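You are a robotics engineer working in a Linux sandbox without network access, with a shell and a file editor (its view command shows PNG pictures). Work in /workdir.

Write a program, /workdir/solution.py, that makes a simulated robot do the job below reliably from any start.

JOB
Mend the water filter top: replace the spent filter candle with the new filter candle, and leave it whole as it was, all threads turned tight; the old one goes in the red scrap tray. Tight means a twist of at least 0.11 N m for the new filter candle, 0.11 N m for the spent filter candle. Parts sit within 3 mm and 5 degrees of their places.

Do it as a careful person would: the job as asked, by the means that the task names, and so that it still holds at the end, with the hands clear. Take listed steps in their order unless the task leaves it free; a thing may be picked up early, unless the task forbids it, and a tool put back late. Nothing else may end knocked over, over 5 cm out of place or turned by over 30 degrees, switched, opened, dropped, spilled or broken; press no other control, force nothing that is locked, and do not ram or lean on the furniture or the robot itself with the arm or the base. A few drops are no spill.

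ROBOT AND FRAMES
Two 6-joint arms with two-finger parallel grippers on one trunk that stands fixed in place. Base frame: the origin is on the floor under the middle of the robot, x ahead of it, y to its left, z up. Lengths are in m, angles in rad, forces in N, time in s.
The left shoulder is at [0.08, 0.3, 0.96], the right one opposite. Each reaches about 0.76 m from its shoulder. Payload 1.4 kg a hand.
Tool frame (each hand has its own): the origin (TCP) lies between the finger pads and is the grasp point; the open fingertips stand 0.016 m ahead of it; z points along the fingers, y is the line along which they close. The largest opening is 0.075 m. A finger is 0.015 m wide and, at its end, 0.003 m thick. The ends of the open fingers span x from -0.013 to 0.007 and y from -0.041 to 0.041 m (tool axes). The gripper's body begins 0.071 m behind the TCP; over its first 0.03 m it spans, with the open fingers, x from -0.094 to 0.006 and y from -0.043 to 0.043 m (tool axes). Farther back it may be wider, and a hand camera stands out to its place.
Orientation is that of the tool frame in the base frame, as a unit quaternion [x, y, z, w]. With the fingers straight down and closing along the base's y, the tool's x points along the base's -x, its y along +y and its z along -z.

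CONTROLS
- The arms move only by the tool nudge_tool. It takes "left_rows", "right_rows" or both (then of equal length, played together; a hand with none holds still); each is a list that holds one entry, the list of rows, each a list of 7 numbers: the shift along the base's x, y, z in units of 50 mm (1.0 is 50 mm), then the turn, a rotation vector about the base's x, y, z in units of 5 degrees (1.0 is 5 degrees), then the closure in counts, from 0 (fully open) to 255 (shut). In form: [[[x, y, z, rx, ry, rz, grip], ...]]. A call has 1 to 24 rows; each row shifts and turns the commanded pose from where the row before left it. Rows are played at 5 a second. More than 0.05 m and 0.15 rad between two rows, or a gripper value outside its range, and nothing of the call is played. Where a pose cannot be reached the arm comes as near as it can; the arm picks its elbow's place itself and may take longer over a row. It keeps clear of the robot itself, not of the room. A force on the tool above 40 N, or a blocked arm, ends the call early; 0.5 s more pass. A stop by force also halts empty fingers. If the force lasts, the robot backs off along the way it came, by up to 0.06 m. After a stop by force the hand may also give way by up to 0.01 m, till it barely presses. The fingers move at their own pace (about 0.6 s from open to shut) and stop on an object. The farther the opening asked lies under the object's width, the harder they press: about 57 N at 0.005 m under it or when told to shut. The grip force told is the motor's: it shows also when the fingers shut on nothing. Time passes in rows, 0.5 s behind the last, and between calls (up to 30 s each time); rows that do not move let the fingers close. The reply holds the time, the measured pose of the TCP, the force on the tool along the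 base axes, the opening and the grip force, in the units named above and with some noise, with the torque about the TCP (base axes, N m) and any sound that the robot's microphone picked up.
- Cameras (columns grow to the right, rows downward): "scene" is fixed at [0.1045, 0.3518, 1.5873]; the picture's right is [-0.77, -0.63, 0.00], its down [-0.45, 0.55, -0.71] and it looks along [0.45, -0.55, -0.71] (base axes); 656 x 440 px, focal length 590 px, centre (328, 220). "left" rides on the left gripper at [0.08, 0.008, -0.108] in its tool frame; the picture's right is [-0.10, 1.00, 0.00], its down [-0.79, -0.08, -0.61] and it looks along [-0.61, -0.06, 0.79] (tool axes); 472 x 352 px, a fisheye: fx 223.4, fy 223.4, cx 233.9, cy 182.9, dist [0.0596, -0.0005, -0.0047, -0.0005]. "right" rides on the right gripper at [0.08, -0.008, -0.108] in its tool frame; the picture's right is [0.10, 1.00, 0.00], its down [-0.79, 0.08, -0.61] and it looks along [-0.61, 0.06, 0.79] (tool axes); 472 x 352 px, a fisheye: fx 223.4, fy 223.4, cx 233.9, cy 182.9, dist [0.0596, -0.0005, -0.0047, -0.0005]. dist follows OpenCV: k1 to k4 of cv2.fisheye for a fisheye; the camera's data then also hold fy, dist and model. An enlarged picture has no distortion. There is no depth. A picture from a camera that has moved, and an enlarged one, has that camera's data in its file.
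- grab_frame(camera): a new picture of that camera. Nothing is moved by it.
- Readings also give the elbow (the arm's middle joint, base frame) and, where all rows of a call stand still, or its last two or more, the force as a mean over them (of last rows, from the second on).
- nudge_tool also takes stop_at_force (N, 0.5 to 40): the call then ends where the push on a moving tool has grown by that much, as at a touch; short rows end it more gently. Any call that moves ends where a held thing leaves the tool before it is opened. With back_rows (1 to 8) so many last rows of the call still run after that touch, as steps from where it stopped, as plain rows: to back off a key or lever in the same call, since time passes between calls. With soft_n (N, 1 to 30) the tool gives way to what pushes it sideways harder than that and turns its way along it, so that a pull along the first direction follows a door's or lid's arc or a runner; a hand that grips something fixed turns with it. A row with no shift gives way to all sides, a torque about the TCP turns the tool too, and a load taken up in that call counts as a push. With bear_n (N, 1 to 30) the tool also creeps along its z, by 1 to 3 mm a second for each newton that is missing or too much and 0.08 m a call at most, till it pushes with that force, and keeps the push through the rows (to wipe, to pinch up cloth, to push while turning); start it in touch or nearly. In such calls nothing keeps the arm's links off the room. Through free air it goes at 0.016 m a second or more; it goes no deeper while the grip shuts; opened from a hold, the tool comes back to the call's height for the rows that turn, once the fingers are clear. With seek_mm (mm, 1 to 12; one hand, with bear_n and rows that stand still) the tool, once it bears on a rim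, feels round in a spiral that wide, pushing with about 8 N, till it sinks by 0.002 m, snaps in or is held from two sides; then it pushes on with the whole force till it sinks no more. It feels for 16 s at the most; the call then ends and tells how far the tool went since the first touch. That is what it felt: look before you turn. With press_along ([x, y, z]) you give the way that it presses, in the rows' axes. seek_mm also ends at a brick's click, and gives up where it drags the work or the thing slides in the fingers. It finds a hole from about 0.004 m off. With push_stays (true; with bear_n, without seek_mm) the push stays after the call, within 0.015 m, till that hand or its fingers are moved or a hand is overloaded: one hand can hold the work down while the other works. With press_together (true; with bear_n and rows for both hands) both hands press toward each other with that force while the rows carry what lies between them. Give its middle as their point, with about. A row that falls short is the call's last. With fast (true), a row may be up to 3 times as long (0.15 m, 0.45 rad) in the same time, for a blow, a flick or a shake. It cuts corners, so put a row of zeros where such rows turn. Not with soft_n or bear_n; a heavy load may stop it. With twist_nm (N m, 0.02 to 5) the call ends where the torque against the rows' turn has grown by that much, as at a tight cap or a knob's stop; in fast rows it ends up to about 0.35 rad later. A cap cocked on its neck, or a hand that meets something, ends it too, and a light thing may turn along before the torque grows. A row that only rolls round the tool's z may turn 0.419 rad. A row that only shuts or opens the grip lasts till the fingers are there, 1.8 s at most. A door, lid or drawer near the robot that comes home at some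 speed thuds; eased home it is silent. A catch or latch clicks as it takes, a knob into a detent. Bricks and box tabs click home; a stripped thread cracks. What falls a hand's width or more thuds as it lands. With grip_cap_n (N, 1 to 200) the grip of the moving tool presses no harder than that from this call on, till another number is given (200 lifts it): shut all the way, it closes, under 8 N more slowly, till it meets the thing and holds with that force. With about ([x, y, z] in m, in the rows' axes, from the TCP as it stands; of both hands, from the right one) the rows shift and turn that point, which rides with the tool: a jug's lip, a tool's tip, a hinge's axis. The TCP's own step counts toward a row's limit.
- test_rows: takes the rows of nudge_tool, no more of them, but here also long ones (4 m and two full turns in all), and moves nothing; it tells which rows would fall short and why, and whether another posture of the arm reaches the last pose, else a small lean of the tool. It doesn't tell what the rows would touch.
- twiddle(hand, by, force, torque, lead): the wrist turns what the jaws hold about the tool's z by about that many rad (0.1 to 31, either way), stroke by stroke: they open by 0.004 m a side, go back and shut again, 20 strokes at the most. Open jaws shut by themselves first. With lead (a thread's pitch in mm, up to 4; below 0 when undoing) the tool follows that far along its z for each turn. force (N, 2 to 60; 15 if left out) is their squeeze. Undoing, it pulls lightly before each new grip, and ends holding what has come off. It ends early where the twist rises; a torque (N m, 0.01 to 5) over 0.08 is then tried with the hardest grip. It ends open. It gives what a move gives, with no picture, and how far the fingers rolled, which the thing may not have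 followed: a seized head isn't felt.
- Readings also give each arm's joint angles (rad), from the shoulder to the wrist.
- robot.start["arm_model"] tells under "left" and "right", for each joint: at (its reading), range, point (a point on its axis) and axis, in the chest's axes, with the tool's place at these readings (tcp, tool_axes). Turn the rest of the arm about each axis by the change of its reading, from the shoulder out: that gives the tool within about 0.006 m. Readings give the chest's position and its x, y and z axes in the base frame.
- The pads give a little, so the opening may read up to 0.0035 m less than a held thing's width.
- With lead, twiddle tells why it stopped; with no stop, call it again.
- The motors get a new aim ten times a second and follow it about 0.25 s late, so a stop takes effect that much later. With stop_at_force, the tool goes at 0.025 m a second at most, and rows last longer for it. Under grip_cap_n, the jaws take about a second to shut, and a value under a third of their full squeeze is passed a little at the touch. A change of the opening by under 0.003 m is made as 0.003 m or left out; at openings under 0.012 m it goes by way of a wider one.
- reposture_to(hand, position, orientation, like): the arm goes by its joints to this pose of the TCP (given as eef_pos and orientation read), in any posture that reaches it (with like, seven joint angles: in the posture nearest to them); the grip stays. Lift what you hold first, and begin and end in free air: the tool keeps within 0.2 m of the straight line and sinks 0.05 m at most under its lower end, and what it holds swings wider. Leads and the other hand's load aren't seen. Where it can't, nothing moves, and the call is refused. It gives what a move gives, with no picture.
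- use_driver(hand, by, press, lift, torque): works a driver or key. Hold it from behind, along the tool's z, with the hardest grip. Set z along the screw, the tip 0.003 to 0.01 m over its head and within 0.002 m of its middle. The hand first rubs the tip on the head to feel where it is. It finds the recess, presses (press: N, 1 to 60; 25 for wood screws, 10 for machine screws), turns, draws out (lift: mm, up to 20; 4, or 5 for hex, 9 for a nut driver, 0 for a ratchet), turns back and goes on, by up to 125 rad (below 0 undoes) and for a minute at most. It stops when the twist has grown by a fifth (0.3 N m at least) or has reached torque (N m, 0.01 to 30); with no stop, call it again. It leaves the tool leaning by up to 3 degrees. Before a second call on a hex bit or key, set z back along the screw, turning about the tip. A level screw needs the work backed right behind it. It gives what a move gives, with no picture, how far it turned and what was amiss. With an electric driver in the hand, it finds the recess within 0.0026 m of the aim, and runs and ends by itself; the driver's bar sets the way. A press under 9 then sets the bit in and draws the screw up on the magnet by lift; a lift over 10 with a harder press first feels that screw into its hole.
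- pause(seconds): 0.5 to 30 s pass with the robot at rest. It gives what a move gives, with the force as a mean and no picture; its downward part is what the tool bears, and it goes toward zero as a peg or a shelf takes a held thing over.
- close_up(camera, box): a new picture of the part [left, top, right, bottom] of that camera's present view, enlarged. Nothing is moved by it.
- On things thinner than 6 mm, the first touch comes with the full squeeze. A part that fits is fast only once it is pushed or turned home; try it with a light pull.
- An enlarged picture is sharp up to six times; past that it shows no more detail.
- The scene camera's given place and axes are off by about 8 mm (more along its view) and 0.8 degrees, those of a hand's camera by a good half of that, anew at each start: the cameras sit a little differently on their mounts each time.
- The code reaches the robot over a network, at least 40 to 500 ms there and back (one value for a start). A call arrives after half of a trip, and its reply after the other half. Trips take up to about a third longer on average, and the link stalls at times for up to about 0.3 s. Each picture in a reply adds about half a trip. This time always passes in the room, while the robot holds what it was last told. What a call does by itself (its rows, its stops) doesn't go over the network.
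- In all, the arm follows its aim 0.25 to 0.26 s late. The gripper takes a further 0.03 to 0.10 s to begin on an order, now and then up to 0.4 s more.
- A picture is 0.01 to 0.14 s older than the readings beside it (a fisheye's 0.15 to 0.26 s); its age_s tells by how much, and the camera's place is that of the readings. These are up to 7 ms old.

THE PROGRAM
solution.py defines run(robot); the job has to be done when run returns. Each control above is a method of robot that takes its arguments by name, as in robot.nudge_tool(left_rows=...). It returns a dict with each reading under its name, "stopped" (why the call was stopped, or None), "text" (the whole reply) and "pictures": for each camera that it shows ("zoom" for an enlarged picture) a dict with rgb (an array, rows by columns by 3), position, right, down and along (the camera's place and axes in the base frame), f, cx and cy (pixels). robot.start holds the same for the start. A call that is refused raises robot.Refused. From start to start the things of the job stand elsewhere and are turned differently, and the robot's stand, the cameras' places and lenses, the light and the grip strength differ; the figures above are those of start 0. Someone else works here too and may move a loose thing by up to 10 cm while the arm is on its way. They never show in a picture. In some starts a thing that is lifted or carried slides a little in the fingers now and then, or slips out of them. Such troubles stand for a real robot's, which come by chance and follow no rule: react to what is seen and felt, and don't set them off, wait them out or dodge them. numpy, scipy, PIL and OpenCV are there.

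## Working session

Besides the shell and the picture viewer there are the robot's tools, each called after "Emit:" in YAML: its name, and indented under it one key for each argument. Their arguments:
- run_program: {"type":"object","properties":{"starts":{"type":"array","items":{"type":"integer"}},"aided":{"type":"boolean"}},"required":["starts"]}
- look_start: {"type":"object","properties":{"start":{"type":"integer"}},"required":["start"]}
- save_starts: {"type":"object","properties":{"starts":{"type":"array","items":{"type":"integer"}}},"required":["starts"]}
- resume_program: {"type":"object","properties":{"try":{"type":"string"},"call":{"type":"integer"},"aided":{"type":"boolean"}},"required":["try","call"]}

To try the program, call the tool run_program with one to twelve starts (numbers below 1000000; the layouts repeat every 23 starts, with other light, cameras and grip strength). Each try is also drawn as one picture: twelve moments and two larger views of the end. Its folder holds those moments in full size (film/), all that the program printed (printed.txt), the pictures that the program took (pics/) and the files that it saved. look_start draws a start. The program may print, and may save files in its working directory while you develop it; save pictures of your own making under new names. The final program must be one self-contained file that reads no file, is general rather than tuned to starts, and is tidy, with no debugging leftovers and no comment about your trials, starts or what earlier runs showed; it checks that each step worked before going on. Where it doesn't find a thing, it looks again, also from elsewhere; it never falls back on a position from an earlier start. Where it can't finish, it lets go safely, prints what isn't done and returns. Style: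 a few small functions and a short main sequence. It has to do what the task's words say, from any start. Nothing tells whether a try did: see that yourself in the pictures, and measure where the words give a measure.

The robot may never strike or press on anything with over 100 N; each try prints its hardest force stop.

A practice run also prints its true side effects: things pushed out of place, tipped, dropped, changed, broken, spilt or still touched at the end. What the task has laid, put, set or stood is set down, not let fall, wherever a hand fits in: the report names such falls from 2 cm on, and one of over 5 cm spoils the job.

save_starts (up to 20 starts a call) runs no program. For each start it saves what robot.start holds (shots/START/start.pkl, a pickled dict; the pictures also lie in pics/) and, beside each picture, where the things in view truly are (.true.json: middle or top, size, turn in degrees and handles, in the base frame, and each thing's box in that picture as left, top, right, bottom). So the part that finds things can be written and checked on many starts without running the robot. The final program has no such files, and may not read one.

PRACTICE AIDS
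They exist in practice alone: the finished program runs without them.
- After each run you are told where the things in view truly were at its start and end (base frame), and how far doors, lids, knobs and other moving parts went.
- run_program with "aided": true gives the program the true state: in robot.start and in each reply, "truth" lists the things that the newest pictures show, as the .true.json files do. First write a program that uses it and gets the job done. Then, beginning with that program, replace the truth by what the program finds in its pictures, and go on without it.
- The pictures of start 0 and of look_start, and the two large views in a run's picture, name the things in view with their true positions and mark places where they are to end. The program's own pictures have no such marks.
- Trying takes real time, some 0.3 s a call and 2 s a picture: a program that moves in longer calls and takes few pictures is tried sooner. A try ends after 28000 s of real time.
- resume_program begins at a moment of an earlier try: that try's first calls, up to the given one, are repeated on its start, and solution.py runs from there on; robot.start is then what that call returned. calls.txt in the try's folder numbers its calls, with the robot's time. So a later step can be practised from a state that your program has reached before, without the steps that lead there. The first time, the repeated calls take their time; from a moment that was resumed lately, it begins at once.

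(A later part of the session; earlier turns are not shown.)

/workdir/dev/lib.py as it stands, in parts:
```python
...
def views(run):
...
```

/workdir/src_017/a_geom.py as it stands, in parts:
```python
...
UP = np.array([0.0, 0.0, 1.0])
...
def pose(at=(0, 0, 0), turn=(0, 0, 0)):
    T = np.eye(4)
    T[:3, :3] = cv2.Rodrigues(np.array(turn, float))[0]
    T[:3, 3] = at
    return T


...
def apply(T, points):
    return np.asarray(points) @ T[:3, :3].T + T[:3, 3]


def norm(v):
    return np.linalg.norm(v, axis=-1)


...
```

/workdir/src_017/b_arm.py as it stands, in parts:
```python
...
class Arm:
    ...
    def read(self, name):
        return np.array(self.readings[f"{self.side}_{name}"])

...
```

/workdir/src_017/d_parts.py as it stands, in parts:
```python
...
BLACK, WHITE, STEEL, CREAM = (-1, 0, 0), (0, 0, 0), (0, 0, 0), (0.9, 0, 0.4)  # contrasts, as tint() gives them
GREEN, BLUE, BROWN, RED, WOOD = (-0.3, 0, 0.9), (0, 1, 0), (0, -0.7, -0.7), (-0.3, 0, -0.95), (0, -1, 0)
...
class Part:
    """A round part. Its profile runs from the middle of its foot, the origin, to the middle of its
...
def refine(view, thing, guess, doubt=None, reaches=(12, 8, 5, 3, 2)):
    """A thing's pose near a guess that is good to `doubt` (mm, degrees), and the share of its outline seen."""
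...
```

```bash
cd /workdir && cat dev/rec2.py; cat dev/sum.py; cat tmp/b2.py; cat tmp/fr.py; cat dev/lg.py; ls; ls tries 2>/dev/null | tail -30
```

```text
# ---- development recorder
import pickle as _pk, time as _tm, sys as _sys, traceback as _tb
np.set_printoptions(precision=1, suppress=True, linewidth=220)
_NAMES={'lid':'chamber lid','strainer dish':'strainer dish','candle cage':'candle cage','spent candle':'spent filter candle','new candle':'new filter candle','chamber':'filter chamber','scrap tray':'scrap tray'}
class Rec:
    def __init__(s, robot):
        s._r=robot; s.start=robot.start; s.Refused=robot.Refused; s.log=[('start',{},robot.start,0)]; s.truth={}; s.t0=_tm.time(); s._note(robot.start); s.views=[]; s.fits=[]; s.out=open('dev.txt','w'); s.rd=dict(robot.start); s.snaps=[]
    def _note(s,rep):
        for t in rep.get('truth') or []: s.truth[t['name']]=t
    def __getattr__(s,name):
        def call(**kw):
            rep=getattr(s._r,name)(**kw); s._note(rep); s.rd.update(rep); s.log.append((name,kw,rep,_tm.time()-s.t0))
            snd=[l for l in rep.get('text','').split('\n') if 'sound' in l or 'heard' in l or 'microphone' in l]
            if rep.get('stopped') or snd: s.say('!!',rep.get('stopped'),snd)
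            return rep
        return call
    def say(s,*a):
        st=[f.name for f in _tb.extract_stack()[:-1] if f.name in _TASKS]
        print(len(s.log)-1,'%.0f'%s.rd['time_s'],'.'.join(st),*a,file=s.out,flush=True)
    def true(s,thing):
        t=s.truth.get(_NAMES.get(thing.name)); b=s.truth.get('filter work board')
        if not t or not b or 'centre' not in t: return ''
        return 'T%s y%d t%d'%((np.array(t['centre'])-b['centre']+[0,0,.001])*1000,t['yaw'],t['tilt'])
_TASKS=[k for k,v in list(globals().items()) if callable(v) and getattr(v,'__module__','')==__name__ and k not in('attempt','run','look_from','search','refine','fit','Rec')]
_run=run
def run(robot):
    rec=Rec(robot); G=globals(); state={'depth':0}
    def wrap(name,after,owner=None):
        old=getattr(owner,name) if owner else G[name]
        def new(*a,**k):
            state['depth']+=name=='search'
            try: r=old(*a,**k)
            finally: state['depth']-=name=='search'
            after(r,*a,**k); return r
        new.__name__=name
        setattr(owner,name,new) if owner else G.__setitem__(name,new)
    def looked(v,arm,**k):
        v.index=len(rec.log)-1; rec.views.append((v.index,'.'.join(f.name for f in _tb.extract_stack() if f.name in _TASKS),arm.side,v.camera,arm.mount,arm.gap()))
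    def fitted(r,view,thing,guess,*a,**k):
        if state['depth']: return
        T,s=r; rec.fits.append((view.index,thing.name,T,s,guess if isinstance(guess,np.ndarray) else guess[0],np.packbits(view.usable),dict(rec.truth.get(_NAMES.get(thing.name)) or {})))
        c=apply(T,thing.height/2*UP)*1000; z=T[:3,2]
        rec.say('SEE',thing.name[:7],'%.2f'%s,c,'tilt',z[:2]/DEG if z[2]>.9 else 'az%.0f el%.0f'%(np.arctan2(z[1],z[0])/DEG,np.arcsin(z[2])/DEG),rec.true(thing),rec.true(CHAMBER) if thing not in(CHAMBER,TRAY) and abs(c[1]+200)<60 else '')
    def st(a): return 'at',a.where()[:3,3]*1000,'miss',step(a.where(),a.placed(a.target))[:3]*1000,'e',(a.target-a.joints())/DEG,'F',a.read('contact_force'),'Tz',a.read('torque')[2],'g%.1f'%(a.gap()*1000)
    wrap('look',looked,Arm); wrap('refine',fitted); wrap('search',fitted)
    def pushed(r,a,*g,**k):
        if _sys._getframe(2).f_code.co_name not in('move','relax'): rec.say('PUSH',k.get('press',''),*st(a))
    wrap('push',pushed,Arm)
    def moved(r,a,*g,**k):
        m=step(a.where(),g[-1])
        if norm(m[:3])>max(min(k.get('within',1),.012),.002) or norm(m[3:])>3*DEG: rec.say('MOVE short',m[:3]*1000,m[3:]/DEG,'room %.2f'%a.room(g[-1]),*st(a))
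    wrap('move',moved,Arm)
    wrap('close_on',lambda r,a,p,at,g: rec.say('GRIP',*st(a),'off',step(g,a.hold)[:3]*1000))
    wrap('calibrate_joints',lambda r,a,v: rec.say(a.side,r,a.errors[:6]/DEG,a.errors[6:]*1000))
    wrap('calibrate_mount',lambda r,a,v: rec.say(a.side,r,a.mount[:3,3]*1000))
    wrap('relax',lambda r,a: rec.say('RELAX',a.where()[:3,3]*1000,rec.true(a.load) if a.load else ''),Arm)
    wrap('comes_off',lambda r,a,x: rec.say('OFF',r,*st(a),rec.true(CHAMBER)))
    wrap('insert',lambda r,a,g: rec.say('INS',r,a.carried()[:3,3]*1000,'goal',g[:3,3]*1000,rec.true(a.load),rec.true(CHAMBER),'F',a.read('contact_force')))
    wrap('back_off',lambda r,a,p: rec.say('BACK',a.side,_sys.exc_info()[1]))
    try: _run(rec)
    finally:
        print('calls',len(rec.log),'pictures',len(rec.views),'time',rec.rd['time_s'],'real %.0f'%(_tm.time()-rec.t0))
        _pk.dump(rec.log,open('log.pkl','wb')); _pk.dump({'views':rec.views,'fits':rec.fits},open('extra.pkl','wb'))
import re,sys,glob,pickle,numpy as np
# one line a try: true end offsets, tightening torques, counts
for d in sorted(glob.glob('/workdir/runs/%s_start*'%sys.argv[1])):
    T={}
    for n,kw,rep,t in pickle.load(open(d+'/log.pkl','rb')):
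        for x in rep.get('truth') or []: T[x['name']]=x
    L=open(d+'/dev.txt').read().split('\n'); c=np.array(T['filter chamber']['centre'])
    off=' '.join('%s%s'%(k.split()[-1][:4],((np.array(T[k]['centre'])-c)*1000).round().astype(int)[:2]) for k in('candle cage','strainer dish','chamber lid')).replace('[ ','[').replace('  ',' ')
    tq=[float(re.search(r' e \[(.*?)\]',l).group(1).split()[5]) for l in L if 'tighten.twist PUSH' in l]
    cnt=lambda p:sum(bool(re.search(p,l)) for l in L)
    print(d[-2:],off,'rel',int(T['new filter candle']['yaw']-T['filter chamber']['yaw'])%360,'z',round(T['new filter candle']['centre'][2]*1000-747),'tq',len(tq),tq[-3:],'thr',cnt('start_thread INS'),'off',cnt('unscrew OFF'),
      'fetch',cnt(r'fetch\S* GRIP'),'rounds',[cnt(r'put_back.find SEE '+k) for k in('candle','straine','lid')],'back',cnt('BACK right'))
import re,sys,glob,numpy as np
np.set_printoptions(precision=2,suppress=True,linewidth=200)
num=lambda s:np.array(s.split(),float)
R=[]
for d in sorted(glob.glob('runs/01[57]_start*')):
    first={}
    for l in open(d+'/dev.txt'):
        m=re.match(r'\d+ \d+ (lift_out|unscrew)\S*find SEE (\S+).*? (\d\.\d\d) \[(.*?)\] tilt \[(.*?)\].*?T\[(.*?)\]',l)
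        if m and m.group(2) not in first: first[m.group(2)]=np.r_[num(m.group(4))-num(m.group(6)),num(m.group(5))]
    R.append([first[k] for k in('lid','straine','candle','spent')])
R=np.array(R); R[:,1,2]-=7.9
print('mean',R.mean(0))
for n,D in(('dish-lid',R[:,1]-R[:,0]),('dish-cage',R[:,1]-R[:,2]),('dish-mean',R[:,1]-(R[:,0]+R[:,2])/2),('lid-cage',R[:,0]-R[:,2]),('spent-cage',R[:,3]-R[:,2])): print(n,D.mean(0),D.std(0))
exec(open('/workdir/dev/lib.py').read())
from multiprocessing import Pool
N=candle_of('spent candle',STEEL,52)
def f(s):
    run='/workdir/runs/017_start%d'%s; V=views(run); F=pickle.load(open(run+'/extra.pkl','rb'))['fits']
    L=pickle.load(open(run+'/log.pkl','rb')); B=np.array([t for e in L[:30] for t in e[2].get('truth') or [] if t['name']=='filter work board'][0]['centre'])
    done=set(); out=[]
    for i,name,T,sh,g,us,tr in F:
        tag=V[i].tag.split()[1].split('.')
        k='pick' if 'pick' in tag else 'hold' if 'check_hold' in tag else 'down' if 'set_down' in tag else 'find'
        if name!='spent candle' or k in done: continue
        done.add(k); t=(np.array(tr['centre'])-B+[0,0,.001])*1000
        r=[]
        for P in SPENT,N:
            if k in('find','pick'): A,q=search(V[i],P,[g])
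            else: A,q=refine(V[i],P,g,(3,1,4,.7,.7,.1) if k=='hold' else (5,5,4,3,3,.1))
            r.append('%.2f%s'%(q,(apply(A,P.height/2*UP)*1000-t).round().astype(int)))
        out.append(k+' '+' '.join(r))
    return '%d '%s+' | '.join(out).replace('[ ','[').replace('  ',' ').replace('  ',' ')
print('\n'.join(Pool(2).map(f,range(69,81))))
import sys,pickle,numpy as np
np.set_printoptions(precision=1,suppress=True,linewidth=200)
log=pickle.load(open(sys.argv[1]+'/log.pkl','rb'))
for i in range(int(sys.argv[2]),min(len(log),int(sys.argv[3])+1)):
    n,kw,r,t=log[i]; h='left' if 'left_rows' in kw or kw.get('hand')=='left' else 'right'
    if 'time_s' not in r: print(i,n,kw.get('camera')); continue
    rows=np.array(kw.get(h+'_rows',[[[0]*7]])[0]); o={k:v for k,v in kw.items() if 'rows' not in k}
    print(i,n[:5],h[0],r['time_s'],len(rows),rows[:,:3].sum(0)*50,rows[:,3:6].sum(0)*5,'->',np.array(r[h+'_eef_pos'])*1000,'F',np.array(r[h+'_contact_force']),'Tz',r[h+'_torque'][2],'g',r[h+'_finger_gap'],o or '',(r['stopped'] or '')[:int(sys.argv[4]) if len(sys.argv)>4 else 70])
__pycache__
dev
mont.py
pics
runs
shots
solution.py
src
src_011
src_012
src_015
src_017
src_old
start0
tmp
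```

```bash
cd /workdir && cat dev/mock.py; cat dev/ma.sh; cat dev/fv.py; cat dev/d.sh; cat tmp/cen2.py
```

```text
import sys,pickle,json,glob,os
import numpy as np
from scipy.spatial.transform import Rotation
G={'__name__':'sol'}
for f in sorted(glob.glob('/workdir/src/[a-e]_*.py')): exec(compile(open(f).read(),f,'exec'),G)
globals().update({k:v for k,v in G.items() if k[0]!='_' and k!='run'})
import traceback
G['FRICTION']=FRICTION*0; G['STIFFNESS']=np.array([1e6]*5+[10])
class Refused(Exception): pass
def hand(gap):
    P=[]
    for s in(1,-1):
        for t in np.linspace(0,1,12):
            for x in np.linspace(.006,-.005-.06*t,5):
                for y in (gap/2,gap/2+.003+.033*t*t): P.append([x,s*y,.016-.087*t])
    P+=[[x,y,z] for x in np.linspace(-.094,.006,10) for y in np.linspace(-.043,.043,7) for z in(-.071,-.1)]
    P+=[[x,y,z] for x in(.02,.04,.06,.08,.1) for y in(-.02,.02) for z in(-.1,-.13)]
    P+=[[-.044+.035*np.cos(a),.035*np.sin(a),z] for a in np.arange(0,6.2,1) for z in(-.13,-.17,-.22)]
    return np.array(P)
def stack(): return '.'.join(f.name for f in traceback.extract_stack() if f.filename.endswith(('e_job.py','d_parts.py')) and f.name not in('run','attempt','<lambda>'))
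class Mock:
    Refused=Refused
    def __init__(s,B,tray,new):
        s.start=pickle.load(open('/workdir/shots/0/start.pkl','rb')); s.st={k:v for k,v in s.start.items() if k not in('pictures','arm_model')}; s.B=np.r_[B,.747]
        s.a={h:Arm(s,h,s.st) for h in('left','right')}
        for a in s.a.values(): a.errors[6:]=-s.B; a.held=None
        s.w={CHAMBER:pose((0,-.2,0)),TRAY:pose((*tray[:2],0),tray[2]*DEG*UP),FRESH:lying(np.r_[new[:2],0],new[2]*DEG)}
        for p in(LID,DISH,CAGE,SPENT): s.w[p]=pose((0,-.2,p.seat))
        s.thread={SPENT:1080.}; s.notes={}; s.n=0; s.tm={}; s.t1=0; s.pics=0
    def note(s,k,v):
        k=stack()+' '+k; s.notes[k]=max(s.notes.get(k,0),v)
    def nudge_tool(s,**kw):
        s.n+=1
        for h,a in s.a.items():
            if h+'_rows' not in kw: continue
            rows=kw[h+'_rows'][0]; assert 1<=len(rows)<=24
            for k,r in enumerate(rows):
                d=np.array(r[:6])*np.repeat([.05,np.radians(5)],3)
                if np.linalg.norm(d[:3])>.05 or np.linalg.norm(d[3:])>.15: raise Refused(f'row {k+1}')
                a.command=stepped(a.command,d); before=a.where(); goal=pose(-s.B)@a.command; p=a.held
                if p and p in s.thread:
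                    s.thread[p]-=step(before,goal)[5]/DEG
                    if s.thread[p]<0 and p is SPENT: del s.thread[p]
                    else: goal[2,3]=before[2,3]
                elif p:
                    c=goal@a.H; low=p.seat+.006*(p is FRESH) if norm(c[:2,3]-[0,-.2])<.02 else -.012*(abs(c[1,3])>.44)
                    if c[2,2]>.8 and c[2,3]<low: goal[2,3]+=low-c[2,3]
                q,room=a.solve(goal,a.joints())
                if room<-1e-3: s.note('short',-room)
                if p is FRESH and s.thread.get(p,0)>1080: q=q+[0,0,0,0,0,.025]; a.lag=1
                T=a.chain(q)[0]; s.st[h+'_joint angles']=list(np.insert(q,2,0)); s.st[h+'_eef_pos']=list(T[:3,3]); s.st[h+'_orientation']=list(Rotation.from_matrix(T[:3,:3]).as_quat())
                gap=.075*(1-r[6]/255); W=a.where()
                if gap<.01 and not p:
                    for t,P in s.w.items():
                        c=apply(inv(P)@W@inv(PAD),np.zeros(3))
                        if isinstance(t,Part) and t.width and norm(c[:2])<.005 and (abs(c[2]-t.grip[2,3]+.008)<.005 or t in(FRESH,SPENT) and .025<c[2]<.06): a.held=p=t; a.H=inv(W)@P
                if gap>.01: a.held=p=None
                if p:
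                    gap=p.width; s.w[p]=W@a.H
                    if p is FRESH and p not in s.thread and norm(s.w[p][:3,3]-[0,-.2,.0135])<.01: s.thread[p]=0
                s.st[h+'_finger_gap']=gap; s.st['time_s']+=.2
                P=apply(W,hand(gap))
                if p: P=np.vstack([P,apply(s.w[p],np.vstack([circle(*c,np.arange(12)*np.pi/6) for c in p.corners]))]); 
                n=len(hand(gap))
                r_=norm(P[:,:2]-[0,-.2]); m=(abs(r_-.084)<.005)&(P[:,2]<.126)
                if p in(LID,DISH) and norm(s.w[p][:2,3]-[0,-.2])<.006: m[n:]=0
                if m.any(): s.note('rim',.126-P[m,2].min())
                m=(P[:,0]>.18)&(abs(P[:,1])<.22)&(P[:,2]<.26)
                if m.any(): s.note('leaflet',P[m,0].max()-.18)
                m=(P[:,1]>.48)&(P[:,2]<.1)&(P[:,0]>-.08)
                if m.any(): s.note('basket',P[m,1].max()-.48)
                if P[:n,2].min()<.002: s.note('floor',.002-P[:n,2].min())
                for t in(LID,DISH,CAGE,SPENT):
                    if t is p or t.name in CUR: continue
                    c=apply(inv(s.w[t]),P); m=(norm(c[:,:2])<t.radius+.003)&(c[:,2]>0)&(c[:,2]<t.height+.003)
                    if m.any() and norm(s.w[t][:2,3]-W[:2,3])>.03: s.note('hit '+t.name,t.height+.003-c[m,2].min())
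                o=s.a['left' if h=='right' else 'right']; Q=apply(o.where(),hand(o.gap()))
                if norm(o.where()[:3,3]-W[:3,3])<.4:
                    from scipy.spatial.distance import cdist
                    d=cdist(P[:n],Q).min()
                    if d<.015: s.note('hands',.015-d)
        s.st['time_s']+=.8; k=stack().split('.')[0]; s.tm[k]=s.tm.get(k,0)+s.st['time_s']-s.t1; s.t1=s.st['time_s']
        s.st['right_contact_force']=[0,0,-7 if s.a['right'].held in s.thread else -1]
        return dict(s.st,pictures={},stopped=None,text='')
    def grab_frame(s,camera): s.pics+=1; return {'pictures':{camera:s.start['pictures'][camera]},'stopped':None}
    def pause(s,**kw): s.st['time_s']+=1; return dict(s.st,pictures={},text='',stopped=None)
CUR=[]
def true_pose(thing,guess):
    T=M.w[thing]
    if thing is TRAY: return T
    return min((T@pose(turn=a*DEG*UP) for a in range(0,360,1)),key=lambda A:-np.trace(A[:3,:3].T@guess[:3,:3]))
def vis(view,thing,T):
    S=inv(view.camera)@T; o=thing.outline(inv(S)[:3,3]); f=view.sees(view.pixels(apply(S,o[:,:3]))).mean()
    if f<.5: M.note('unseen '+thing.name,1-f)
    return f
def m_refine(view,thing,guess,doubt=None,reaches=None): T=true_pose(thing,guess); vis(view,thing,T); return T,.9
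def m_search(view,thing,guesses):
    g=max(guesses,key=lambda g:g[:3,2]@M.w[thing][:3,2]); T=true_pose(thing,g); return T,.9*(vis(view,thing,T)>.25)
def m_board(arm,view): arm.errors[6:]=-M.B
G.update(refine=m_refine,search=m_search,find_board=m_board,calibrate_mount=lambda a,v:True,calibrate_joints=lambda a,v:True)
L=[((.547,-.11),(-.015,-.013,-24),(-.042,.255,13)),((.497,-.01),(.019,.076,-76),(-.019,.27,141)),((.497,-.01),(-.071,.124,47),(-.037,.309,96)),((.547,-.16),(-.045,.076,-179),(-.04,.215,-102)),((.547,-.16),(0,.052,7),(-.022,.328,-118)),((.497,-.11),(-.087,.128,-80),(-.013,.308,-46)),((.547,-.16),(.049,.012,-164),(-.049,.277,-151)),((.397,-.06),(.034,.049,131),(.011,.326,-18)),((.497,-.16),(-.004,-.012,-158),(.005,.224,17)),((.547,-.11),(-.07,.114,139),(-.002,.27,94)),((.547,-.01),(.05,.13,0),(.03,.22,90))]
for i in map(int,sys.argv[1:]):
    B,t,n=L[i]; M=Mock(B,t,(n[0],n[1],n[2]+90)); G['run'](M)
    print('==',i,'time %.0f'%M.st['time_s'],'calls',M.n,'pics',M.pics,{t.name[:5]:(T[:3,3]*1000).round().tolist() for t,T in M.w.items() if t not in(TRAY,CHAMBER)})
    if i==0: print({k:round(v) for k,v in M.tm.items()})
    for k,v in M.notes.items(): print('   ',k,'%.3f'%v)
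cd /workdir; (for i in ${1:-0 2 4 6 8 10}; do python3 dev/mock.py $i 2>&1 | tail -12; done > tmp/m0.txt) & (for i in ${2:-1 3 5 7 9}; do python3 dev/mock.py $i 2>&1 | tail -12; done > tmp/m1.txt); wait; cat tmp/m0.txt tmp/m1.txt | cut -c1-220 | head -${3:-50}
exec(open('/workdir/dev/lib.py').read())
# fv.py RUN cols size index...
ALL={t.name:t for t in(LID,DISH,CAGE,CHAMBER,SPENT,FRESH,TRAY)}
ims=[]; cols=int(sys.argv[1]); size=int(sys.argv[2])
for a in sys.argv[3:]:
    if 'start' in a:
        run='/workdir/runs/'+a; V=views(run); F=pickle.load(open(run+'/extra.pkl','rb'))['fits']; continue
    i=int(a.rstrip('f')); v=V[i]; last={}
    for f in F:
        if f[0]==i: last[f[1]]=f
    v.tag='%d '%i+' '.join('%.2f'%f[3] for f in last.values())
    if a.endswith('f') or not last: ims.append(cv2.resize(show(v,[(ALL[n],f[2]) for n,f in last.items()],crop=False),(size*4//3,size),interpolation=cv2.INTER_AREA))
    else:
        for n,f in last.items():
            v.usable=np.unpackbits(f[5])[:v.usable.size].reshape(v.usable.shape); ims.append(show(v,[(ALL[n],f[2])],size=size))
grid(ims,cols,'/workdir/tmp/a.png')
# d.sh RUN from to
awk -v a=$2 -v b=$3 '$1>=a && $1<=b' /workdir/runs/$1/dev.txt | sed -E 's/ +/ /g; s/\[ /[/g; s/ \]/]/g; s/\. / /g; s/\.\]/]/g; s/-0 /0 /g' | cut -c1-${4:-230}
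import re,sys,glob,numpy as np
np.set_printoptions(precision=1,suppress=True)
num=lambda s:np.array(s.split(),float)
for d in sorted(glob.glob('runs/%s_start*'%sys.argv[1])):
  for part,z in(('lid',118),('straine',106)):
    out=[];g=None
    for l in open(d+'/dev.txt'):
        m=re.match(r'\d+ \d+ (\S+) SEE (\S+).*? (\d\.\d\d) \[(.*?)\].*?T\[(.*?)\].*T\[(.*?)\]',l)
        if m and m.group(2)==part:
            st,n,sh,e,t,c=m.groups(); e,t,c=num(e),num(t),num(c)
            if st=='put_back.find': out.append('rel%s d%s'%((t-ti)[:2].astype(int),(t-g)[:2]))
            if st.endswith('pick') and 'take.' not in st: out.append('|p%s'%(t-e)[:2])
            if st.endswith('put_back.hover.check_hold'): out.append('|h%s'%(t-e)[:2])
        m=re.match(r'\d+ \d+ put_back.seat_part INS (\w+) \[(.*?)\] goal \[(.*?)\] T\[(.*?)\]',l)
        if m and abs(num(m.group(3))[2]-z)<6: g=num(m.group(3)); ti=num(m.group(4))
    if len(out)>4: print(d[-2:],part[:2],re.sub(r'\[ ','[',re.sub(' +',' ',' '.join(out))))
```

```bash
cd /workdir && ls runs | tr '\n' ' '; echo; grep -h -H '!!' runs/01[0-9]_start*/dev.txt | grep -v -i 'click' | cut -c1-260 | head -40; cat dev/lib.py
```

```text
002_start0 003_start0 004_start0 005_start0 006_start0 007_start0 008_start0 009_start0 010_start0 011_start0 011_start3 011_start7 012_start23 012_start24 012_start25 012_start26 012_start27 012_start28 012_start29 012_start30 012_start31 012_start32 012_start33 012_start34 013_start0 013_start3 014_start0 014_start3 014_start7 014_start8 015_start46 015_start47 015_start48 015_start49 015_start50 015_start51 015_start52 015_start53 015_start54 015_start55 015_start56 015_start57 016_start0 017_start69 017_start70 017_start71 017_start72 017_start73 017_start74 017_start75 017_start76 017_start77 017_start78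 017_start79 017_start80 
runs/012_start25/dev.txt:129 146 lift_out.set_aside.hover.travel !! stopped in row 11 (right hand): the force on the tool passed its limit at 44 N (the readings are from after the stop); the commanded pose is now the measured one []
runs/012_start29/dev.txt:56 83 lift_out.set_aside.set_down.let_go !! None ['heard: thud, thud']
runs/012_start30/dev.txt:253 381 screw_in.start_thread.line_up.hover.travel !! stopped in row 4 (right hand): the held thing left the tool; the commanded pose is now the measured one []
runs/015_start53/dev.txt:638 1022 put_back.take.pick.close_on !! stopped in row 4 (right hand): the force on the tool passed its limit at 40 N (the readings are from after the stop); the commanded pose is now the measured one []
runs/017_start75/dev.txt:441 687 put_back.hover.travel !! stopped in row 7 (right hand): the held thing left the tool; the commanded pose is now the measured one []
import sys,pickle,glob,json,time
for f in sorted(glob.glob('/workdir/src/[a-d]_*.py')): exec(compile(open(f).read(),f,'exec'))
sys.path.insert(0,'/workdir/dev'); from cam import grid
np.set_printoptions(precision=4,suppress=True,linewidth=200)
class Pin(View):
    def __init__(s,p,camera):
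        View.__init__(s,dict(p,dist=[0,0,0,0]),camera); s.lens=np.tan; s.usable[2:-2,2:-2]=1
class FakeArm:
    def __init__(s,m,g): s.mount=m; s.gap=lambda:g
def frame(p): T=np.eye(4); T[:3,:3]=np.transpose([p['right'],p['down'],p['along']]); T[:3,3]=p['position']; return T
def views(run):
    log=pickle.load(open(run+'/log.pkl','rb')); ex=pickle.load(open(run+'/extra.pkl','rb')); out={}; last={}
    for i,tag,side,C,m,g in ex['views']:
        p=list(log[i][2]['pictures'].values())[0]
        if side.startswith('zoom'):
            s=side[4:]; st=log[0][2] if 'left' in log[0][2]['pictures'] else pickle.load(open('/workdir/shots/'+run.split('start')[1]+'/start.pkl','rb')); full=st['pictures'][s]
            rd={}
            for e in log[:i]: rd.update(e[2])
            def rp(r): return pose(r[s+'_eef_pos'],Rotation.from_quat(r[s+'_orientation']).as_rotvec())
            told=rp(rd)@inv(rp(st))@frame(full)
            v=Pin(p,C@inv(told)@frame(p) if told is not None else C)
        else: v=hide_hand(View(p,C),FakeArm(m,g))
        v.tag=f'{i} {tag} {side}'; v.mount=m; out[i]=v
    return out
def show(v,items,scale=2,crop=True,size=472):
    im=cv2.resize(v.rgb,None,fx=scale,fy=scale,interpolation=cv2.INTER_CUBIC); P=[]
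    for part,T in items:
        S=inv(v.camera)@T; s=part.outline(inv(S)[:3,3]); px,ac=v.across(apply(S,s[:,:3]),s[:,3:6]@S[:3,:3].T); f,g=v.edges(px,ac,s[:,6:],2)
        ok=g&(norm(f-px)<1); se=v.sees(px)
        for p,o,e in zip(px,ok,se):
            if e: cv2.circle(im,tuple(((p+.5)*scale*16-8).astype(int)),12,(0,255,0) if o else (255,0,255),-1,cv2.LINE_AA,4); P.append(p)
    if crop and P:
        P=np.array(P)*scale; c=(P.min(0)+P.max(0))/2; h=max((P.max(0)-P.min(0)).max()/2+15,40); k=size/(2*h)
        im=cv2.warpAffine(im,np.array([[k,0,size/2-k*c[0]],[0,k,size/2-k*c[1]]]),(size,size),flags=cv2.INTER_LINEAR)
    cv2.putText(im,v.tag,(3,14),0,.5,(255,255,0)); return im
```

```bash
cd /workdir && bash dev/d.sh 012_start30 240 300 200 | head -40; cat runs/012_start30/printed.txt; ls runs/012_start30 runs/017_start75; python3 - <<'E'
import pickle,numpy as np
for r,a,b in (('012_start30',248,262),('017_start75',436,447)):
    L=pickle.load(open('/workdir/runs/%s/log.pkl'%r,'rb'))
    for i in range(a,b):
        n,kw,rep,t=L[i]
        T=[(x['name'],x.get('centre'),x.get('tilt')) for x in rep.get('truth') or [] if x['name'] in('new filter candle' if '30' in r else 'chamber lid',)]
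        print(i,n,rep.get('time_s'),rep.get('right_eef_pos'),rep.get('right_finger_gap'),rep.get('right_grasp_force'),T,[l for l in rep.get('text','').split('\n') if 'heard' in l])
E
```

```text
244 365 screw_in.start_thread.lower PUSH 2 at [-19.4 -196.3 87.7] miss [0.6 0.5 -4.7] e [0 0.7 0.4 -1.2 -0.1 0] F [-1 0 3.2] Tz 0.0 g50.7
245 366 screw_in.start_thread.lower RELAX [-18.5 -197 89] T[-6 -199 56] y-41 t11
246 370 screw_in.start_thread.twist PUSH 5 at [-11.1 -186.7 83.1] miss [1.8 0.7 1.9] e [-0.1 -0.5 0.2 -0.3 -0.2 0.4] F [-1.6 0.3 1.9] Tz 0.05 g50.7
247 371 screw_in.start_thread.comes_off RELAX [-10.1 -187.4 83.9] T[-6 -202 55] y-132 t12
248 372 screw_in.start_thread.comes_off PUSH at [-8.4 -187.6 96.9] miss [-1.7 0.2 -1] e [0.1 0.1 0.2 0.2 0 -0] F [0.1 0.3 -3.2] Tz 0.04 g50.7
252 378 screw_in.start_thread.line_up.hover.check_hold SEE new can 0.56 [-8.3 -192.8 142.3] tilt [1.3 1.2] T[-7 -199 140] y-42 t12 T[-6 -200 61] y-89 t0
252 378 screw_in.start_thread.line_up SEE chamber 0.65 [-7.4 -192.5 61.5] tilt [1.1 1.2] T[-6 -200 61] y-89 t0 
253 381 screw_in.start_thread.line_up.hover.travel !! stopped in row 4 (right hand): the held thing left the tool; the commanded pose is now the measured one []
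261 390 screw_in.hand_over.fetch.find SEE new can 0.29 [-11.9 344.5 27.9] tilt az178 el-4 T[38 -193 47] y-41 t54 
261 390 screw_in.hand_over.fetch.find SEE new can 0.33 [39.5 178.4 30] tilt az64 el-3 T[38 -193 47] y-41 t54 
265 398 screw_in.hand_over.fetch.find SEE new can 0.41 [-10 318.1 28.1] tilt az178 el-5 T[38 -193 47] y-41 t54 
265 398 screw_in.hand_over.fetch.find SEE new can 0.45 [170.1 168.2 31.1] tilt az-23 el-4 T[38 -193 47] y-41 t54 
269 406 screw_in.hand_over.fetch.find SEE new can 0.28 [-12.8 343.4 30.3] tilt az170 el-4 T[38 -193 47] y-41 t54 
269 406 screw_in.hand_over.fetch.find SEE new can 0.41 [99.6 464.1 26.2] tilt az-93 el-7 T[38 -193 47] y-41 t54 
273 414 screw_in.hand_over.fetch.find SEE new can 0.27 [16.5 322.2 28] tilt az87 el-4 T[38 -193 47] y-41 t54 
273 414 screw_in.hand_over.fetch.find SEE new can 0.37 [-123.9 254.5 31.2] tilt az17 el-4 T[38 -193 47] y-41 t54 
281 426 screw_in.hand_over.fetch.find SEE new can 0.29 [-10.1 331.1 25.6] tilt az177 el-6 T[38 -193 47] y-41 t54 
281 426 screw_in.hand_over.fetch.find SEE new can 0.34 [74.8 447.6 23.4] tilt az-81 el-6 T[38 -193 47] y-41 t54 
285 434 screw_in.hand_over.fetch.find SEE new can 0.39 [-10.7 330.2 25.4] tilt az178 el-4 T[38 -193 47] y-41 t54 
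285 434 screw_in.hand_over.fetch.find SEE new can 0.43 [171.9 168.5 28.9] tilt az-25 el-5 T[38 -193 47] y-41 t54 
289 442 screw_in.hand_over.fetch.find SEE new can 0.26 [28.4 331.3 30.8] tilt az108 el-4 T[38 -193 47] y-41 t54 
289 442 screw_in.hand_over.fetch.find SEE new can 0.41 [146 210 30] tilt az-92 el-3 T[38 -193 47] y-41 t54 
293 450 screw_in.hand_over.fetch.find SEE new can 0.27 [13.6 319.8 26.6] tilt az-74 el-4 T[38 -193 47] y-41 t54 
293 450 screw_in.hand_over.fetch.find SEE new can 0.41 [-126.5 255.7 36.5] tilt az1 el-5 T[38 -193 47] y-41 t54 
screw_in: stopped in row 4 (right hand): the held thing left the tool; the commanded pose is now the measured one
screw_in: the new candle is not to be found
screw_in: the new candle is not to be found
Not done: the new candle is not to be found
calls 294 pictures 46 time 450.3 real 1168
runs/012_start30:
calls.txt
dev.txt
extra.pkl
film
film.png
log.pkl
pics
printed.txt
solution.py

runs/017_start75:
calls.txt
dev.txt
extra.pkl
film
film.png
log.pkl
pics
printed.txt
solution.py
248 nudge_tool 371.7 [0.3914, -0.2475, 0.8449] 0.0507 25.8 [('new filter candle', [0.392, -0.262, 0.814], 12)] []
249 nudge_tool 375.4 [0.383, -0.2592, 0.9217] 0.0507 27.6 [('new filter candle', [0.393, -0.259, 0.89], 11)] []
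250 nudge_tool 376.4 [0.3806, -0.2575, 0.918] 0.0507 27.7 [('new filter candle', [0.39, -0.259, 0.887], 12)] []
251 pause 377.6 [0.3806, -0.2575, 0.9179] 0.0507 27.9 [('new filter candle', [0.39, -0.259, 0.887], 12)] []
252 grab_frame None None None None [('new filter candle', [0.39, -0.259, 0.887], 12)] []
253 nudge_tool 381.4 [0.3812, -0.257, 0.8388] 0.0 43.0 [('new filter candle', [0.435, -0.253, 0.794], 54)] []
254 nudge_tool 382.4 [0.3812, -0.2567, 0.8389] 0.0129 0.1 [('new filter candle', [0.435, -0.253, 0.794], 54)] []
255 nudge_tool 383.7 [0.3838, -0.2562, 0.8889] 0.0129 0.0 [('new filter candle', [0.435, -0.253, 0.794], 54)] []
256 nudge_tool 384.6 [0.3839, -0.2562, 0.8889] 0.0129 0.0 [('new filter candle', [0.435, -0.253, 0.794], 54)] []
257 nudge_tool 386.1 [0.384, -0.2562, 0.8891] 0.0129 0.0 [('new filter candle', [0.435, -0.253, 0.794], 54)] []
258 nudge_tool 387.8 [0.3841, -0.2562, 0.8892] 0.0129 0.0 [('new filter candle', [0.435, -0.253, 0.794], 54)] []
259 nudge_tool 388.9 [0.3842, -0.2562, 0.8893] 0.0129 0.1 [('new filter candle', [0.435, -0.253, 0.794], 54)] []
260 pause 390.0 [0.3842, -0.2562, 0.8894] 0.0129 0.2 [('new filter candle', [0.435, -0.253, 0.794], 54)] []
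261 grab_frame None None None None [('new filter candle', [0.435, -0.253, 0.794], 54)] []
436 nudge_tool 679.4 [0.3995, -0.6981, 0.8244] 0.0505 0.0 [('chamber lid', [0.402, -0.702, 0.76], 0)] []
437 pause 680.5 [0.3995, -0.6981, 0.8244] 0.0505 0.1 [('chamber lid', [0.402, -0.702, 0.76], 0)] []
438 grab_frame None None None None [('chamber lid', [0.402, -0.702, 0.76], 0)] []
439 nudge_tool 682.2 [0.4009, -0.7045, 0.788] 0.0505 0.1 [('chamber lid', [0.402, -0.702, 0.76], 0)] []
440 nudge_tool 684.0 [0.3999, -0.7041, 0.7856] 0.0253 30.2 [('chamber lid', [0.402, -0.702, 0.76], 0)] []
441 nudge_tool 686.7 [0.4012, -0.7044, 0.911] 0.0 33.2 [('chamber lid', [0.404, -0.701, 0.76], 0)] []
442 nudge_tool 687.9 [0.4013, -0.7043, 0.911] 0.0502 0.1 [('chamber lid', [0.404, -0.701, 0.76], 0)] []
443 nudge_tool 689.1 [0.401, -0.7029, 0.9548] 0.0502 0.1 [('chamber lid', [0.404, -0.701, 0.76], 0)] []
444 nudge_tool 692.2 [0.5123, -0.3648, 1.0159] 0.0502 0.1 [('chamber lid', [0.404, -0.701, 0.76], 0)] []
445 nudge_tool 693.4 [0.5134, -0.3576, 1.0088] 0.0502 0.1 [('chamber lid', [0.404, -0.701, 0.76], 0)] []
446 pause 694.5 [0.5133, -0.3575, 1.0088] 0.0502 0.0 [('chamber lid', [0.404, -0.701, 0.76], 0)] []
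```

```bash
cd /workdir && python3 tmp/b2.py; python3 - <<'E'
import pickle
L=pickle.load(open('/workdir/runs/017_start75/log.pkl','rb'))
T={}
for e in L[:140]:
    for t in e[2].get('truth') or []: T.setdefault(t['name'],t)
for t in T.values(): print({k:v for k,v in t.items() if k!='box'})
E
```

```text
mean [[ 0.11  1.38  0.39  0.13 -0.27]
 [-1.51  1.19  0.88 -0.2  -0.2 ]
 [-0.43  1.38  1.82 -1.41 -0.28]
 [-0.7   1.32 -0.33  0.88 -0.15]]
dish-lid [-1.62 -0.19  0.49 -0.34  0.07] [0.38 0.34 0.6  0.27 0.17]
dish-cage [-1.08 -0.18 -0.94  1.2   0.08] [0.87 0.48 0.74 0.74 0.33]
dish-mean [-1.35 -0.19 -0.22  0.43  0.08] [0.49 0.37 0.36 0.37 0.16]
lid-cage [ 0.54  0.01 -1.43  1.54  0.01] [0.92 0.39 1.13 0.83 0.42]
spent-cage [-0.28 -0.06 -2.15  2.28  0.13] [0.85 0.42 1.31 0.84 0.34]
{'name': 'chamber lid', 'centre': [0.547, -0.36, 0.889], 'size': [0.186, 0.186, 0.05], 'yaw': -90.0, 'tilt': 0, 'foot_top_z': [0.864, 0.914]}
{'name': 'new filter candle', 'centre': [0.498, 0.117, 0.774], 'size': [0.057, 0.057, 0.069], 'yaw': -151.0, 'tilt': 93, 'foot_top_z': [0.741, 0.808]}
{'name': 'red scrap tray', 'top': [0.596, -0.148, 0.751], 'size': [0.09, 0.14], 'yaw': -74.0}
{'name': 'filter chamber', 'centre': [0.547, -0.36, 0.808], 'size': [0.17, 0.17, 0.122], 'yaw': -90.0, 'tilt': 0, 'foot_top_z': [0.747, 0.869]}
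{'name': 'washing basket', 'centre': [0.62, 0.455, 0.78], 'size': [0.32, 0.25, 0.09], 'yaw': 0.0, 'tilt': 0, 'foot_top_z': [0.735, 0.825]}
{'name': 'green school t-shirt', 'centre': [0.623, 0.461, 0.769], 'corners': [[0.573, 0.553, 0.74], [0.52, 0.411, 0.747], [0.65, 0.38, 0.751], [0.727, 0.532, 0.741]], 'top_z': 0.84, 'own_corners': [[0.636, 0.428, 0.745], [0.64, 0.454, 0.74], [0.708, 0.519, 0.74], [0.521, 0.434, 0.74]], 'lies_open': 0.22, 'neck': [0.605, 0.505, 0.741]}
{'name': 'filter work board', 'centre': [0.547, -0.16, 0.748], 'size': [0.88, 0.34, 0.026], 'yaw': -90.0, 'tilt': 0, 'foot_top_z': [0.735, 0.761]}
{'name': 'scrap tray', 'centre': [0.596, -0.148, 0.762], 'size': [0.15, 0.1, 0.03], 'yaw': -164.0, 'tilt': 0, 'foot_top_z': [0.747, 0.777]}
{'name': 'leaflet', 'centre': [0.829, -0.154, 0.868], 'size': [0.42, 0.193, 0.265], 'yaw': -90.0, 'tilt': 0, 'foot_top_z': [0.735, 1.0]}
{'name': 'kulfi work board', 'centre': [0.568, -0.6, 0.473], 'size': [0.39, 0.23, 0.042], 'yaw': -90.0, 'tilt': 0, 'foot_top_z': [0.452, 0.494]}
{'name': 'kulfi stand', 'centre': [0.563, -0.56, 0.528], 'size': [0.188, 0.188, 0.129], 'yaw': -90.0, 'tilt': 0, 'foot_top_z': [0.464, 0.593]}
{'name': 'candle cage', 'centre': [0.547, -0.36, 0.804], 'size': [0.067, 0.067, 0.094], 'yaw': -90.0, 'tilt': 0, 'foot_top_z': [0.757, 0.85]}
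{'name': 'strainer dish', 'centre': [0.547, -0.36, 0.862], 'size': [0.175, 0.175, 0.02], 'yaw': -90.0, 'tilt': 0, 'foot_top_z': [0.852, 0.872]}
{'name': 'carbon cartridge', 'centre': [0.547, -0.36, 0.871], 'size': [0.044, 0.044, 0.032], 'yaw': -90.0, 'tilt': 0, 'foot_top_z': [0.855, 0.887]}
{'name': 'mould lid', 'centre': [0.568, -0.17, 0.473], 'size': [0.049, 0.049, 0.018], 'yaw': -90.0, 'tilt': 0, 'foot_top_z': [0.464, 0.482]}
{'name': 'spent filter candle', 'centre': [0.547, -0.36, 0.795], 'size': [0.057, 0.057, 0.069], 'yaw': -90.0, 'tilt': 0, 'foot_top_z': [0.76, 0.83]}
```

```bash
cd /workdir && cat > tmp/db.py <<'E'
exec(open('/workdir/dev/lib.py').read())
from multiprocessing import Pool
np.set_printoptions(precision=2)
def dish(dr=0,dz=0,cz=0,cr=0):
    P=[(0, 0, CREAM), (75, 0, CREAM), (80, 19+dz, CREAM), (87.7+dr, 19+dz, CREAM), (87.7+dr, 20.1+dz, CREAM),
       (76.5+dr, 20.1+dz, CREAM), (73+dr, 1, CREAM), (25+cr, 1, CREAM), (25+cr, 19.5+cz, CREAM), (23.3+cr, 19.6+cz, GREEN),
       (23.3+cr, 31+cz, GREEN), (20.8+cr, 35.8+cz, GREEN), (16.5, 35.8+cz, (-0.3, 0, 0)), (0, 35.8+cz)]
    return Part('strainer dish',P)
def lid(dr=0,kz=0):
    return Part("lid", [(0, 0, STEEL), (92+dr, 0, STEEL), (92+dr, 8.6, STEEL), (45, 28+kz, STEEL), (10.8, 31+kz, BLACK),
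                   (12.6, 36.6+kz, BLACK), (12.6, 47.2+kz, BLACK), (10, 49.8+kz, BLACK), (0, 49.8+kz)])
VAR={'strainer dish':[dish(),dish(dr=.5),dish(dr=-.5),dish(dz=-1),dish(dz=1),dish(cz=1),dish(cz=-1)],'lid':[lid(),lid(dr=.7),lid(dr=-.7),lid(kz=1),lid(kz=-1)]}
def f(run):
    V=views(run); F=pickle.load(open(run+'/extra.pkl','rb'))['fits']
    L=pickle.load(open(run+'/log.pkl','rb')); B=np.array([t for e in L[:30] for t in e[2].get('truth') or [] if t['name']=='filter work board'][0]['centre'])
    out={}
    for i,name,T,sh,g,us,tr in F:
        tag=V[i].tag.split()[1].split('.')
        if name not in VAR or name in out or tag[-2:]!=['find','look_from'][:0]+tag[-2:] or 'take_out' not in tag or 'pick' in tag or sh<.6: continue
        t=(np.array(tr['centre'])-B+[0,0,.001])*1000; r=[]
        for P in VAR[name]:
            A,q=refine(V[i],P,g if norm(g[:3,3]-T[:3,3])<.006 else T@pose((0,0,0)),reaches=(8,5,3,2)); r.append(np.r_[(apply(A,(.0249 if name=='lid' else .01)*UP)*1000-t),q])
        out[name]=np.array(r)
    return out
R=Pool(2).map(f,sorted(glob.glob('/workdir/runs/017_start*')))
D=np.array([r['strainer dish'] for r in R]); Ld=np.array([r['lid'] for r in R])
for k in range(D.shape[1]): d=D[:,k]-Ld[:,0]; print('dish',k,d.mean(0)[:3],d.std(0)[:3],D[:,k,3].mean().round(3))
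for k in range(Ld.shape[1]): d=D[:,0]-Ld[:,k]; print('lid',k,d.mean(0)[:3],d.std(0)[:3],Ld[:,k,3].mean().round(3))
E
time python3 tmp/db.py
```

```text
dish 0 [-1.69  0.    0.55] [0.35 0.34 0.59] 0.831
dish 1 [-0.95  0.07 -0.71] [0.3  0.32 0.57] 0.835
dish 2 [-2.43 -0.05  1.82] [0.42 0.38 0.6 ] 0.834
dish 3 [-1.65  0.01  1.15] [0.34 0.34 0.59] 0.836
dish 4 [-1.78  0.   -0.04] [0.36 0.34 0.57] 0.789
dish 5 [-1.62  0.01  0.17] [0.33 0.34 0.59] 0.83
dish 6 [-1.76  0.    0.94] [0.36 0.34 0.57] 0.836
lid 0 [-1.69  0.    0.55] [0.35 0.34 0.59] 0.904
lid 1 [-2.75 -0.08  2.18] [0.42 0.39 0.6 ] 0.907
lid 2 [-0.65  0.09 -1.1 ] [0.31 0.33 0.6 ] 0.889
lid 3 [-1.36  0.04  0.83] [0.36 0.33 0.61] 0.878
lid 4 [-1.93 -0.03  0.17] [0.35 0.35 0.56] 0.907
real	0m8.283s
user	0m13.473s
sys	0m1.110s
```

```bash
cd /workdir && cat > tmp/db2.py <<'E'
src=open('/workdir/tmp/db.py').read().split('VAR=')[0]; exec(src)
VAR={'strainer dish':[dish(),dish(dr=1.1,dz=-1,cz=-1),dish(dr=1.1,dz=-1),dish(dr=1.2,dz=-1.5,cz=-1),dish(dr=.6,dz=-1)],'lid':[lid(),lid(dr=-.4)]}
def f(run):
    V=views(run); F=pickle.load(open(run+'/extra.pkl','rb'))['fits']
    L=pickle.load(open(run+'/log.pkl','rb')); B=np.array([t for e in L[:30] for t in e[2].get('truth') or [] if t['name']=='filter work board'][0]['centre'])
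    out={}
    for i,name,T,sh,g,us,tr in F:
        tag=V[i].tag.split()[1].split('.')
        k='pick' if 'pick' in tag else 'hold' if 'check_hold' in tag else 'down' if 'set_down' in tag else 'find'
        k=(name,tag[0],k if 'take' not in tag else k+'T')
        if name not in VAR or k in out or sh<.4 or tag[0]=='survey' or 'follow_chamber' in tag: continue
        t=(np.array(tr['centre'])-B+[0,0,.001])*1000; r=[]
        for P in VAR[name]:
            A,q=refine(V[i],P,T,(3,1,4,.7,3,.1) if k[2]=='hold' else None,reaches=(8,5,3,2)); r.append(np.r_[(apply(A,(.0249 if name=='lid' else .01)*UP)*1000-t),q])
        out[k]=np.array(r)
    return out
R=Pool(2).map(f,sorted(glob.glob('/workdir/runs/017_start*')))
for key in R[0]:
    D=np.array([r[key]-np.r_[r[('lid','lift_out','find')][0,:3],0] for r in R if key in r]); print(key,len(D))
    for k in range(D.shape[1]): print('   ',k,D[:,k].mean(0),D[:,k].std(0)[:3])
E
time python3 tmp/db2.py
```

```text
('lid', 'lift_out', 'find') 12
    0 [0.  0.  0.  0.9] [0. 0. 0.]
    1 [-0.6  -0.05  0.96  0.9 ] [0.08 0.08 0.05]
('lid', 'lift_out', 'pick') 12
    0 [ 0.38 -0.78  1.66  0.9 ] [0.79 0.8  0.68]
    1 [-0.24 -0.82  2.14  0.9 ] [0.78 0.77 0.68]
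('lid', 'lift_out', 'hold') 12
    0 [ 5.11 -7.22  5.16  0.88] [4.65 1.52 1.65]
    1 [ 4.71 -6.81  5.51  0.87] [4.66 1.51 1.66]
('lid', 'lift_out', 'down') 12
    0 [ 5.01 -7.73  4.98  0.99] [4.8  1.1  1.59]
    1 [ 4.59 -7.31  5.52  0.98] [4.81 1.11 1.59]
('strainer dish', 'lift_out', 'find') 12
    0 [-1.68  0.01  0.53  0.83] [0.35 0.34 0.59]
    1 [-0.09  0.14 -1.3   0.84] [0.29 0.34 0.59]
    2 [-0.02  0.14 -1.72  0.83] [0.28 0.35 0.58]
    3 [ 0.06  0.15 -1.33  0.83] [0.29 0.35 0.57]
    4 [-0.75  0.08 -0.45  0.83] [0.29 0.33 0.58]
('strainer dish', 'lift_out', 'pick') 12
    0 [-0.29 -0.59  0.5   0.7 ] [1.19 0.93 0.65]
    1 [ 1.42 -0.4   0.35  0.76] [1.24 1.07 0.66]
    2 [ 1.46 -0.39  0.1   0.73] [1.24 1.06 0.65]
    3 [ 1.6  -0.39  0.56  0.77] [1.23 1.08 0.66]
    4 [ 0.69 -0.46  0.7   0.7 ] [1.22 1.   0.65]
('strainer dish', 'lift_out', 'hold') 12
    0 [ 2.1  -4.56  1.    0.66] [3.   1.75 1.06]
    1 [ 3.62 -5.13  1.31  0.72] [2.99 1.84 1.05]
    2 [ 3.7  -5.07  1.17  0.62] [2.99 1.84 1.05]
    3 [ 3.82 -5.16  1.62  0.7 ] [2.99 1.84 1.06]
    4 [ 3.01 -4.81  1.56  0.6 ] [2.98 1.8  1.06]
('strainer dish', 'lift_out', 'down') 12
    0 [ 2.18 -4.48  0.93  0.68] [2.64 1.62 1.1 ]
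    1 [ 3.81 -4.98  0.7   0.75] [2.63 1.79 1.15]
    2 [ 3.84 -4.98  0.47  0.72] [2.62 1.8  1.14]
    3 [ 3.96 -5.03  0.9   0.75] [2.63 1.81 1.15]
    4 [ 3.09 -4.74  1.04  0.71] [2.62 1.74 1.14]
('strainer dish', 'put_back', 'findT') 11
    0 [-0.   -3.39  1.28  0.81] [1.85 0.89 0.66]
    1 [ 1.29 -3.82 -1.19  0.8 ] [1.82 0.91 0.69]
    2 [ 1.31 -3.83 -1.6   0.8 ] [1.82 0.91 0.7 ]
    3 [ 1.4  -3.86 -1.26  0.8 ] [1.82 0.92 0.72]
    4 [ 0.72 -3.63 -0.07  0.81] [1.84 0.9  0.7 ]
('strainer dish', 'put_back', 'pickT') 11
    0 [ 1.7  -4.21  0.53  0.68] [2.66 1.7  1.02]
    1 [ 3.36 -4.73  0.36  0.74] [2.66 1.9  1.04]
    2 [ 3.42 -4.73  0.08  0.71] [2.68 1.91 1.05]
    3 [ 3.54 -4.79  0.58  0.75] [2.66 1.93 1.05]
    4 [ 2.7  -4.47  0.65  0.69] [2.67 1.84 1.04]
('strainer dish', 'put_back', 'hold') 11
    0 [ 0.02 -1.4   1.15  0.61] [1.08 1.72 0.76]
    1 [ 1.54 -1.28  1.46  0.66] [1.12 1.88 0.76]
    2 [ 1.57 -1.3   1.3   0.55] [1.13 1.83 0.76]
    3 [ 1.71 -1.3   1.76  0.64] [1.15 1.84 0.77]
    4 [ 0.86 -1.37  1.72  0.54] [1.1  1.74 0.75]
('strainer dish', 'put_back', 'find') 11
    0 [-1.49 -0.14  0.41  0.83] [0.38 0.49 0.46]
    1 [ 0.16  0.03 -1.45  0.83] [0.34 0.51 0.46]
    2 [ 0.24  0.03 -1.85  0.83] [0.34 0.51 0.49]
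    3 [ 0.33  0.04 -1.47  0.83] [0.34 0.51 0.48]
    4 [-0.51 -0.05 -0.56  0.83] [0.33 0.48 0.49]
('strainer dish', 'put_back', 'pick') 2
    0 [ 0.66 -0.22 -0.01  0.67] [1.08 1.71 0.23]
    1 [ 2.37 -0.24 -0.16  0.76] [1.17 1.69 0.3 ]
    2 [ 2.38 -0.25 -0.32  0.71] [1.18 1.69 0.3 ]
    3 [ 2.52 -0.25  0.12  0.75] [1.19 1.7  0.33]
    4 [ 1.65 -0.21  0.26  0.68] [1.18 1.63 0.3 ]
('lid', 'put_back', 'findT') 11
    0 [ 3.92 -6.25  2.97  0.88] [4.06 1.26 2.53]
    1 [ 3.55 -5.87  4.07  0.89] [4.08 1.28 2.51]
('lid', 'put_back', 'pickT') 11
    0 [ 4.73 -7.58  4.28  0.97] [4.42 1.52 1.52]
    1 [ 4.28 -7.15  4.76  0.97] [4.42 1.51 1.52]
('lid', 'put_back', 'hold') 11
    0 [ 0.38 -1.26  2.35  0.69] [1.11 1.07 0.65]
    1 [-0.19 -1.27  2.7   0.69] [1.12 1.05 0.64]
('lid', 'put_back', 'find') 11
    0 [-0.07  0.17  0.12  0.91] [0.49 0.43 0.34]
    1 [-0.67  0.11  1.08  0.91] [0.54 0.42 0.34]
('lid', 'put_back', 'pick') 7
    0 [0.57 0.01 1.55 0.9 ] [0.71 1.08 0.46]
    1 [-0.06 -0.04  2.03  0.89] [0.73 1.02 0.48]
real	0m25.690s
user	0m47.774s
sys	0m0.878s
```

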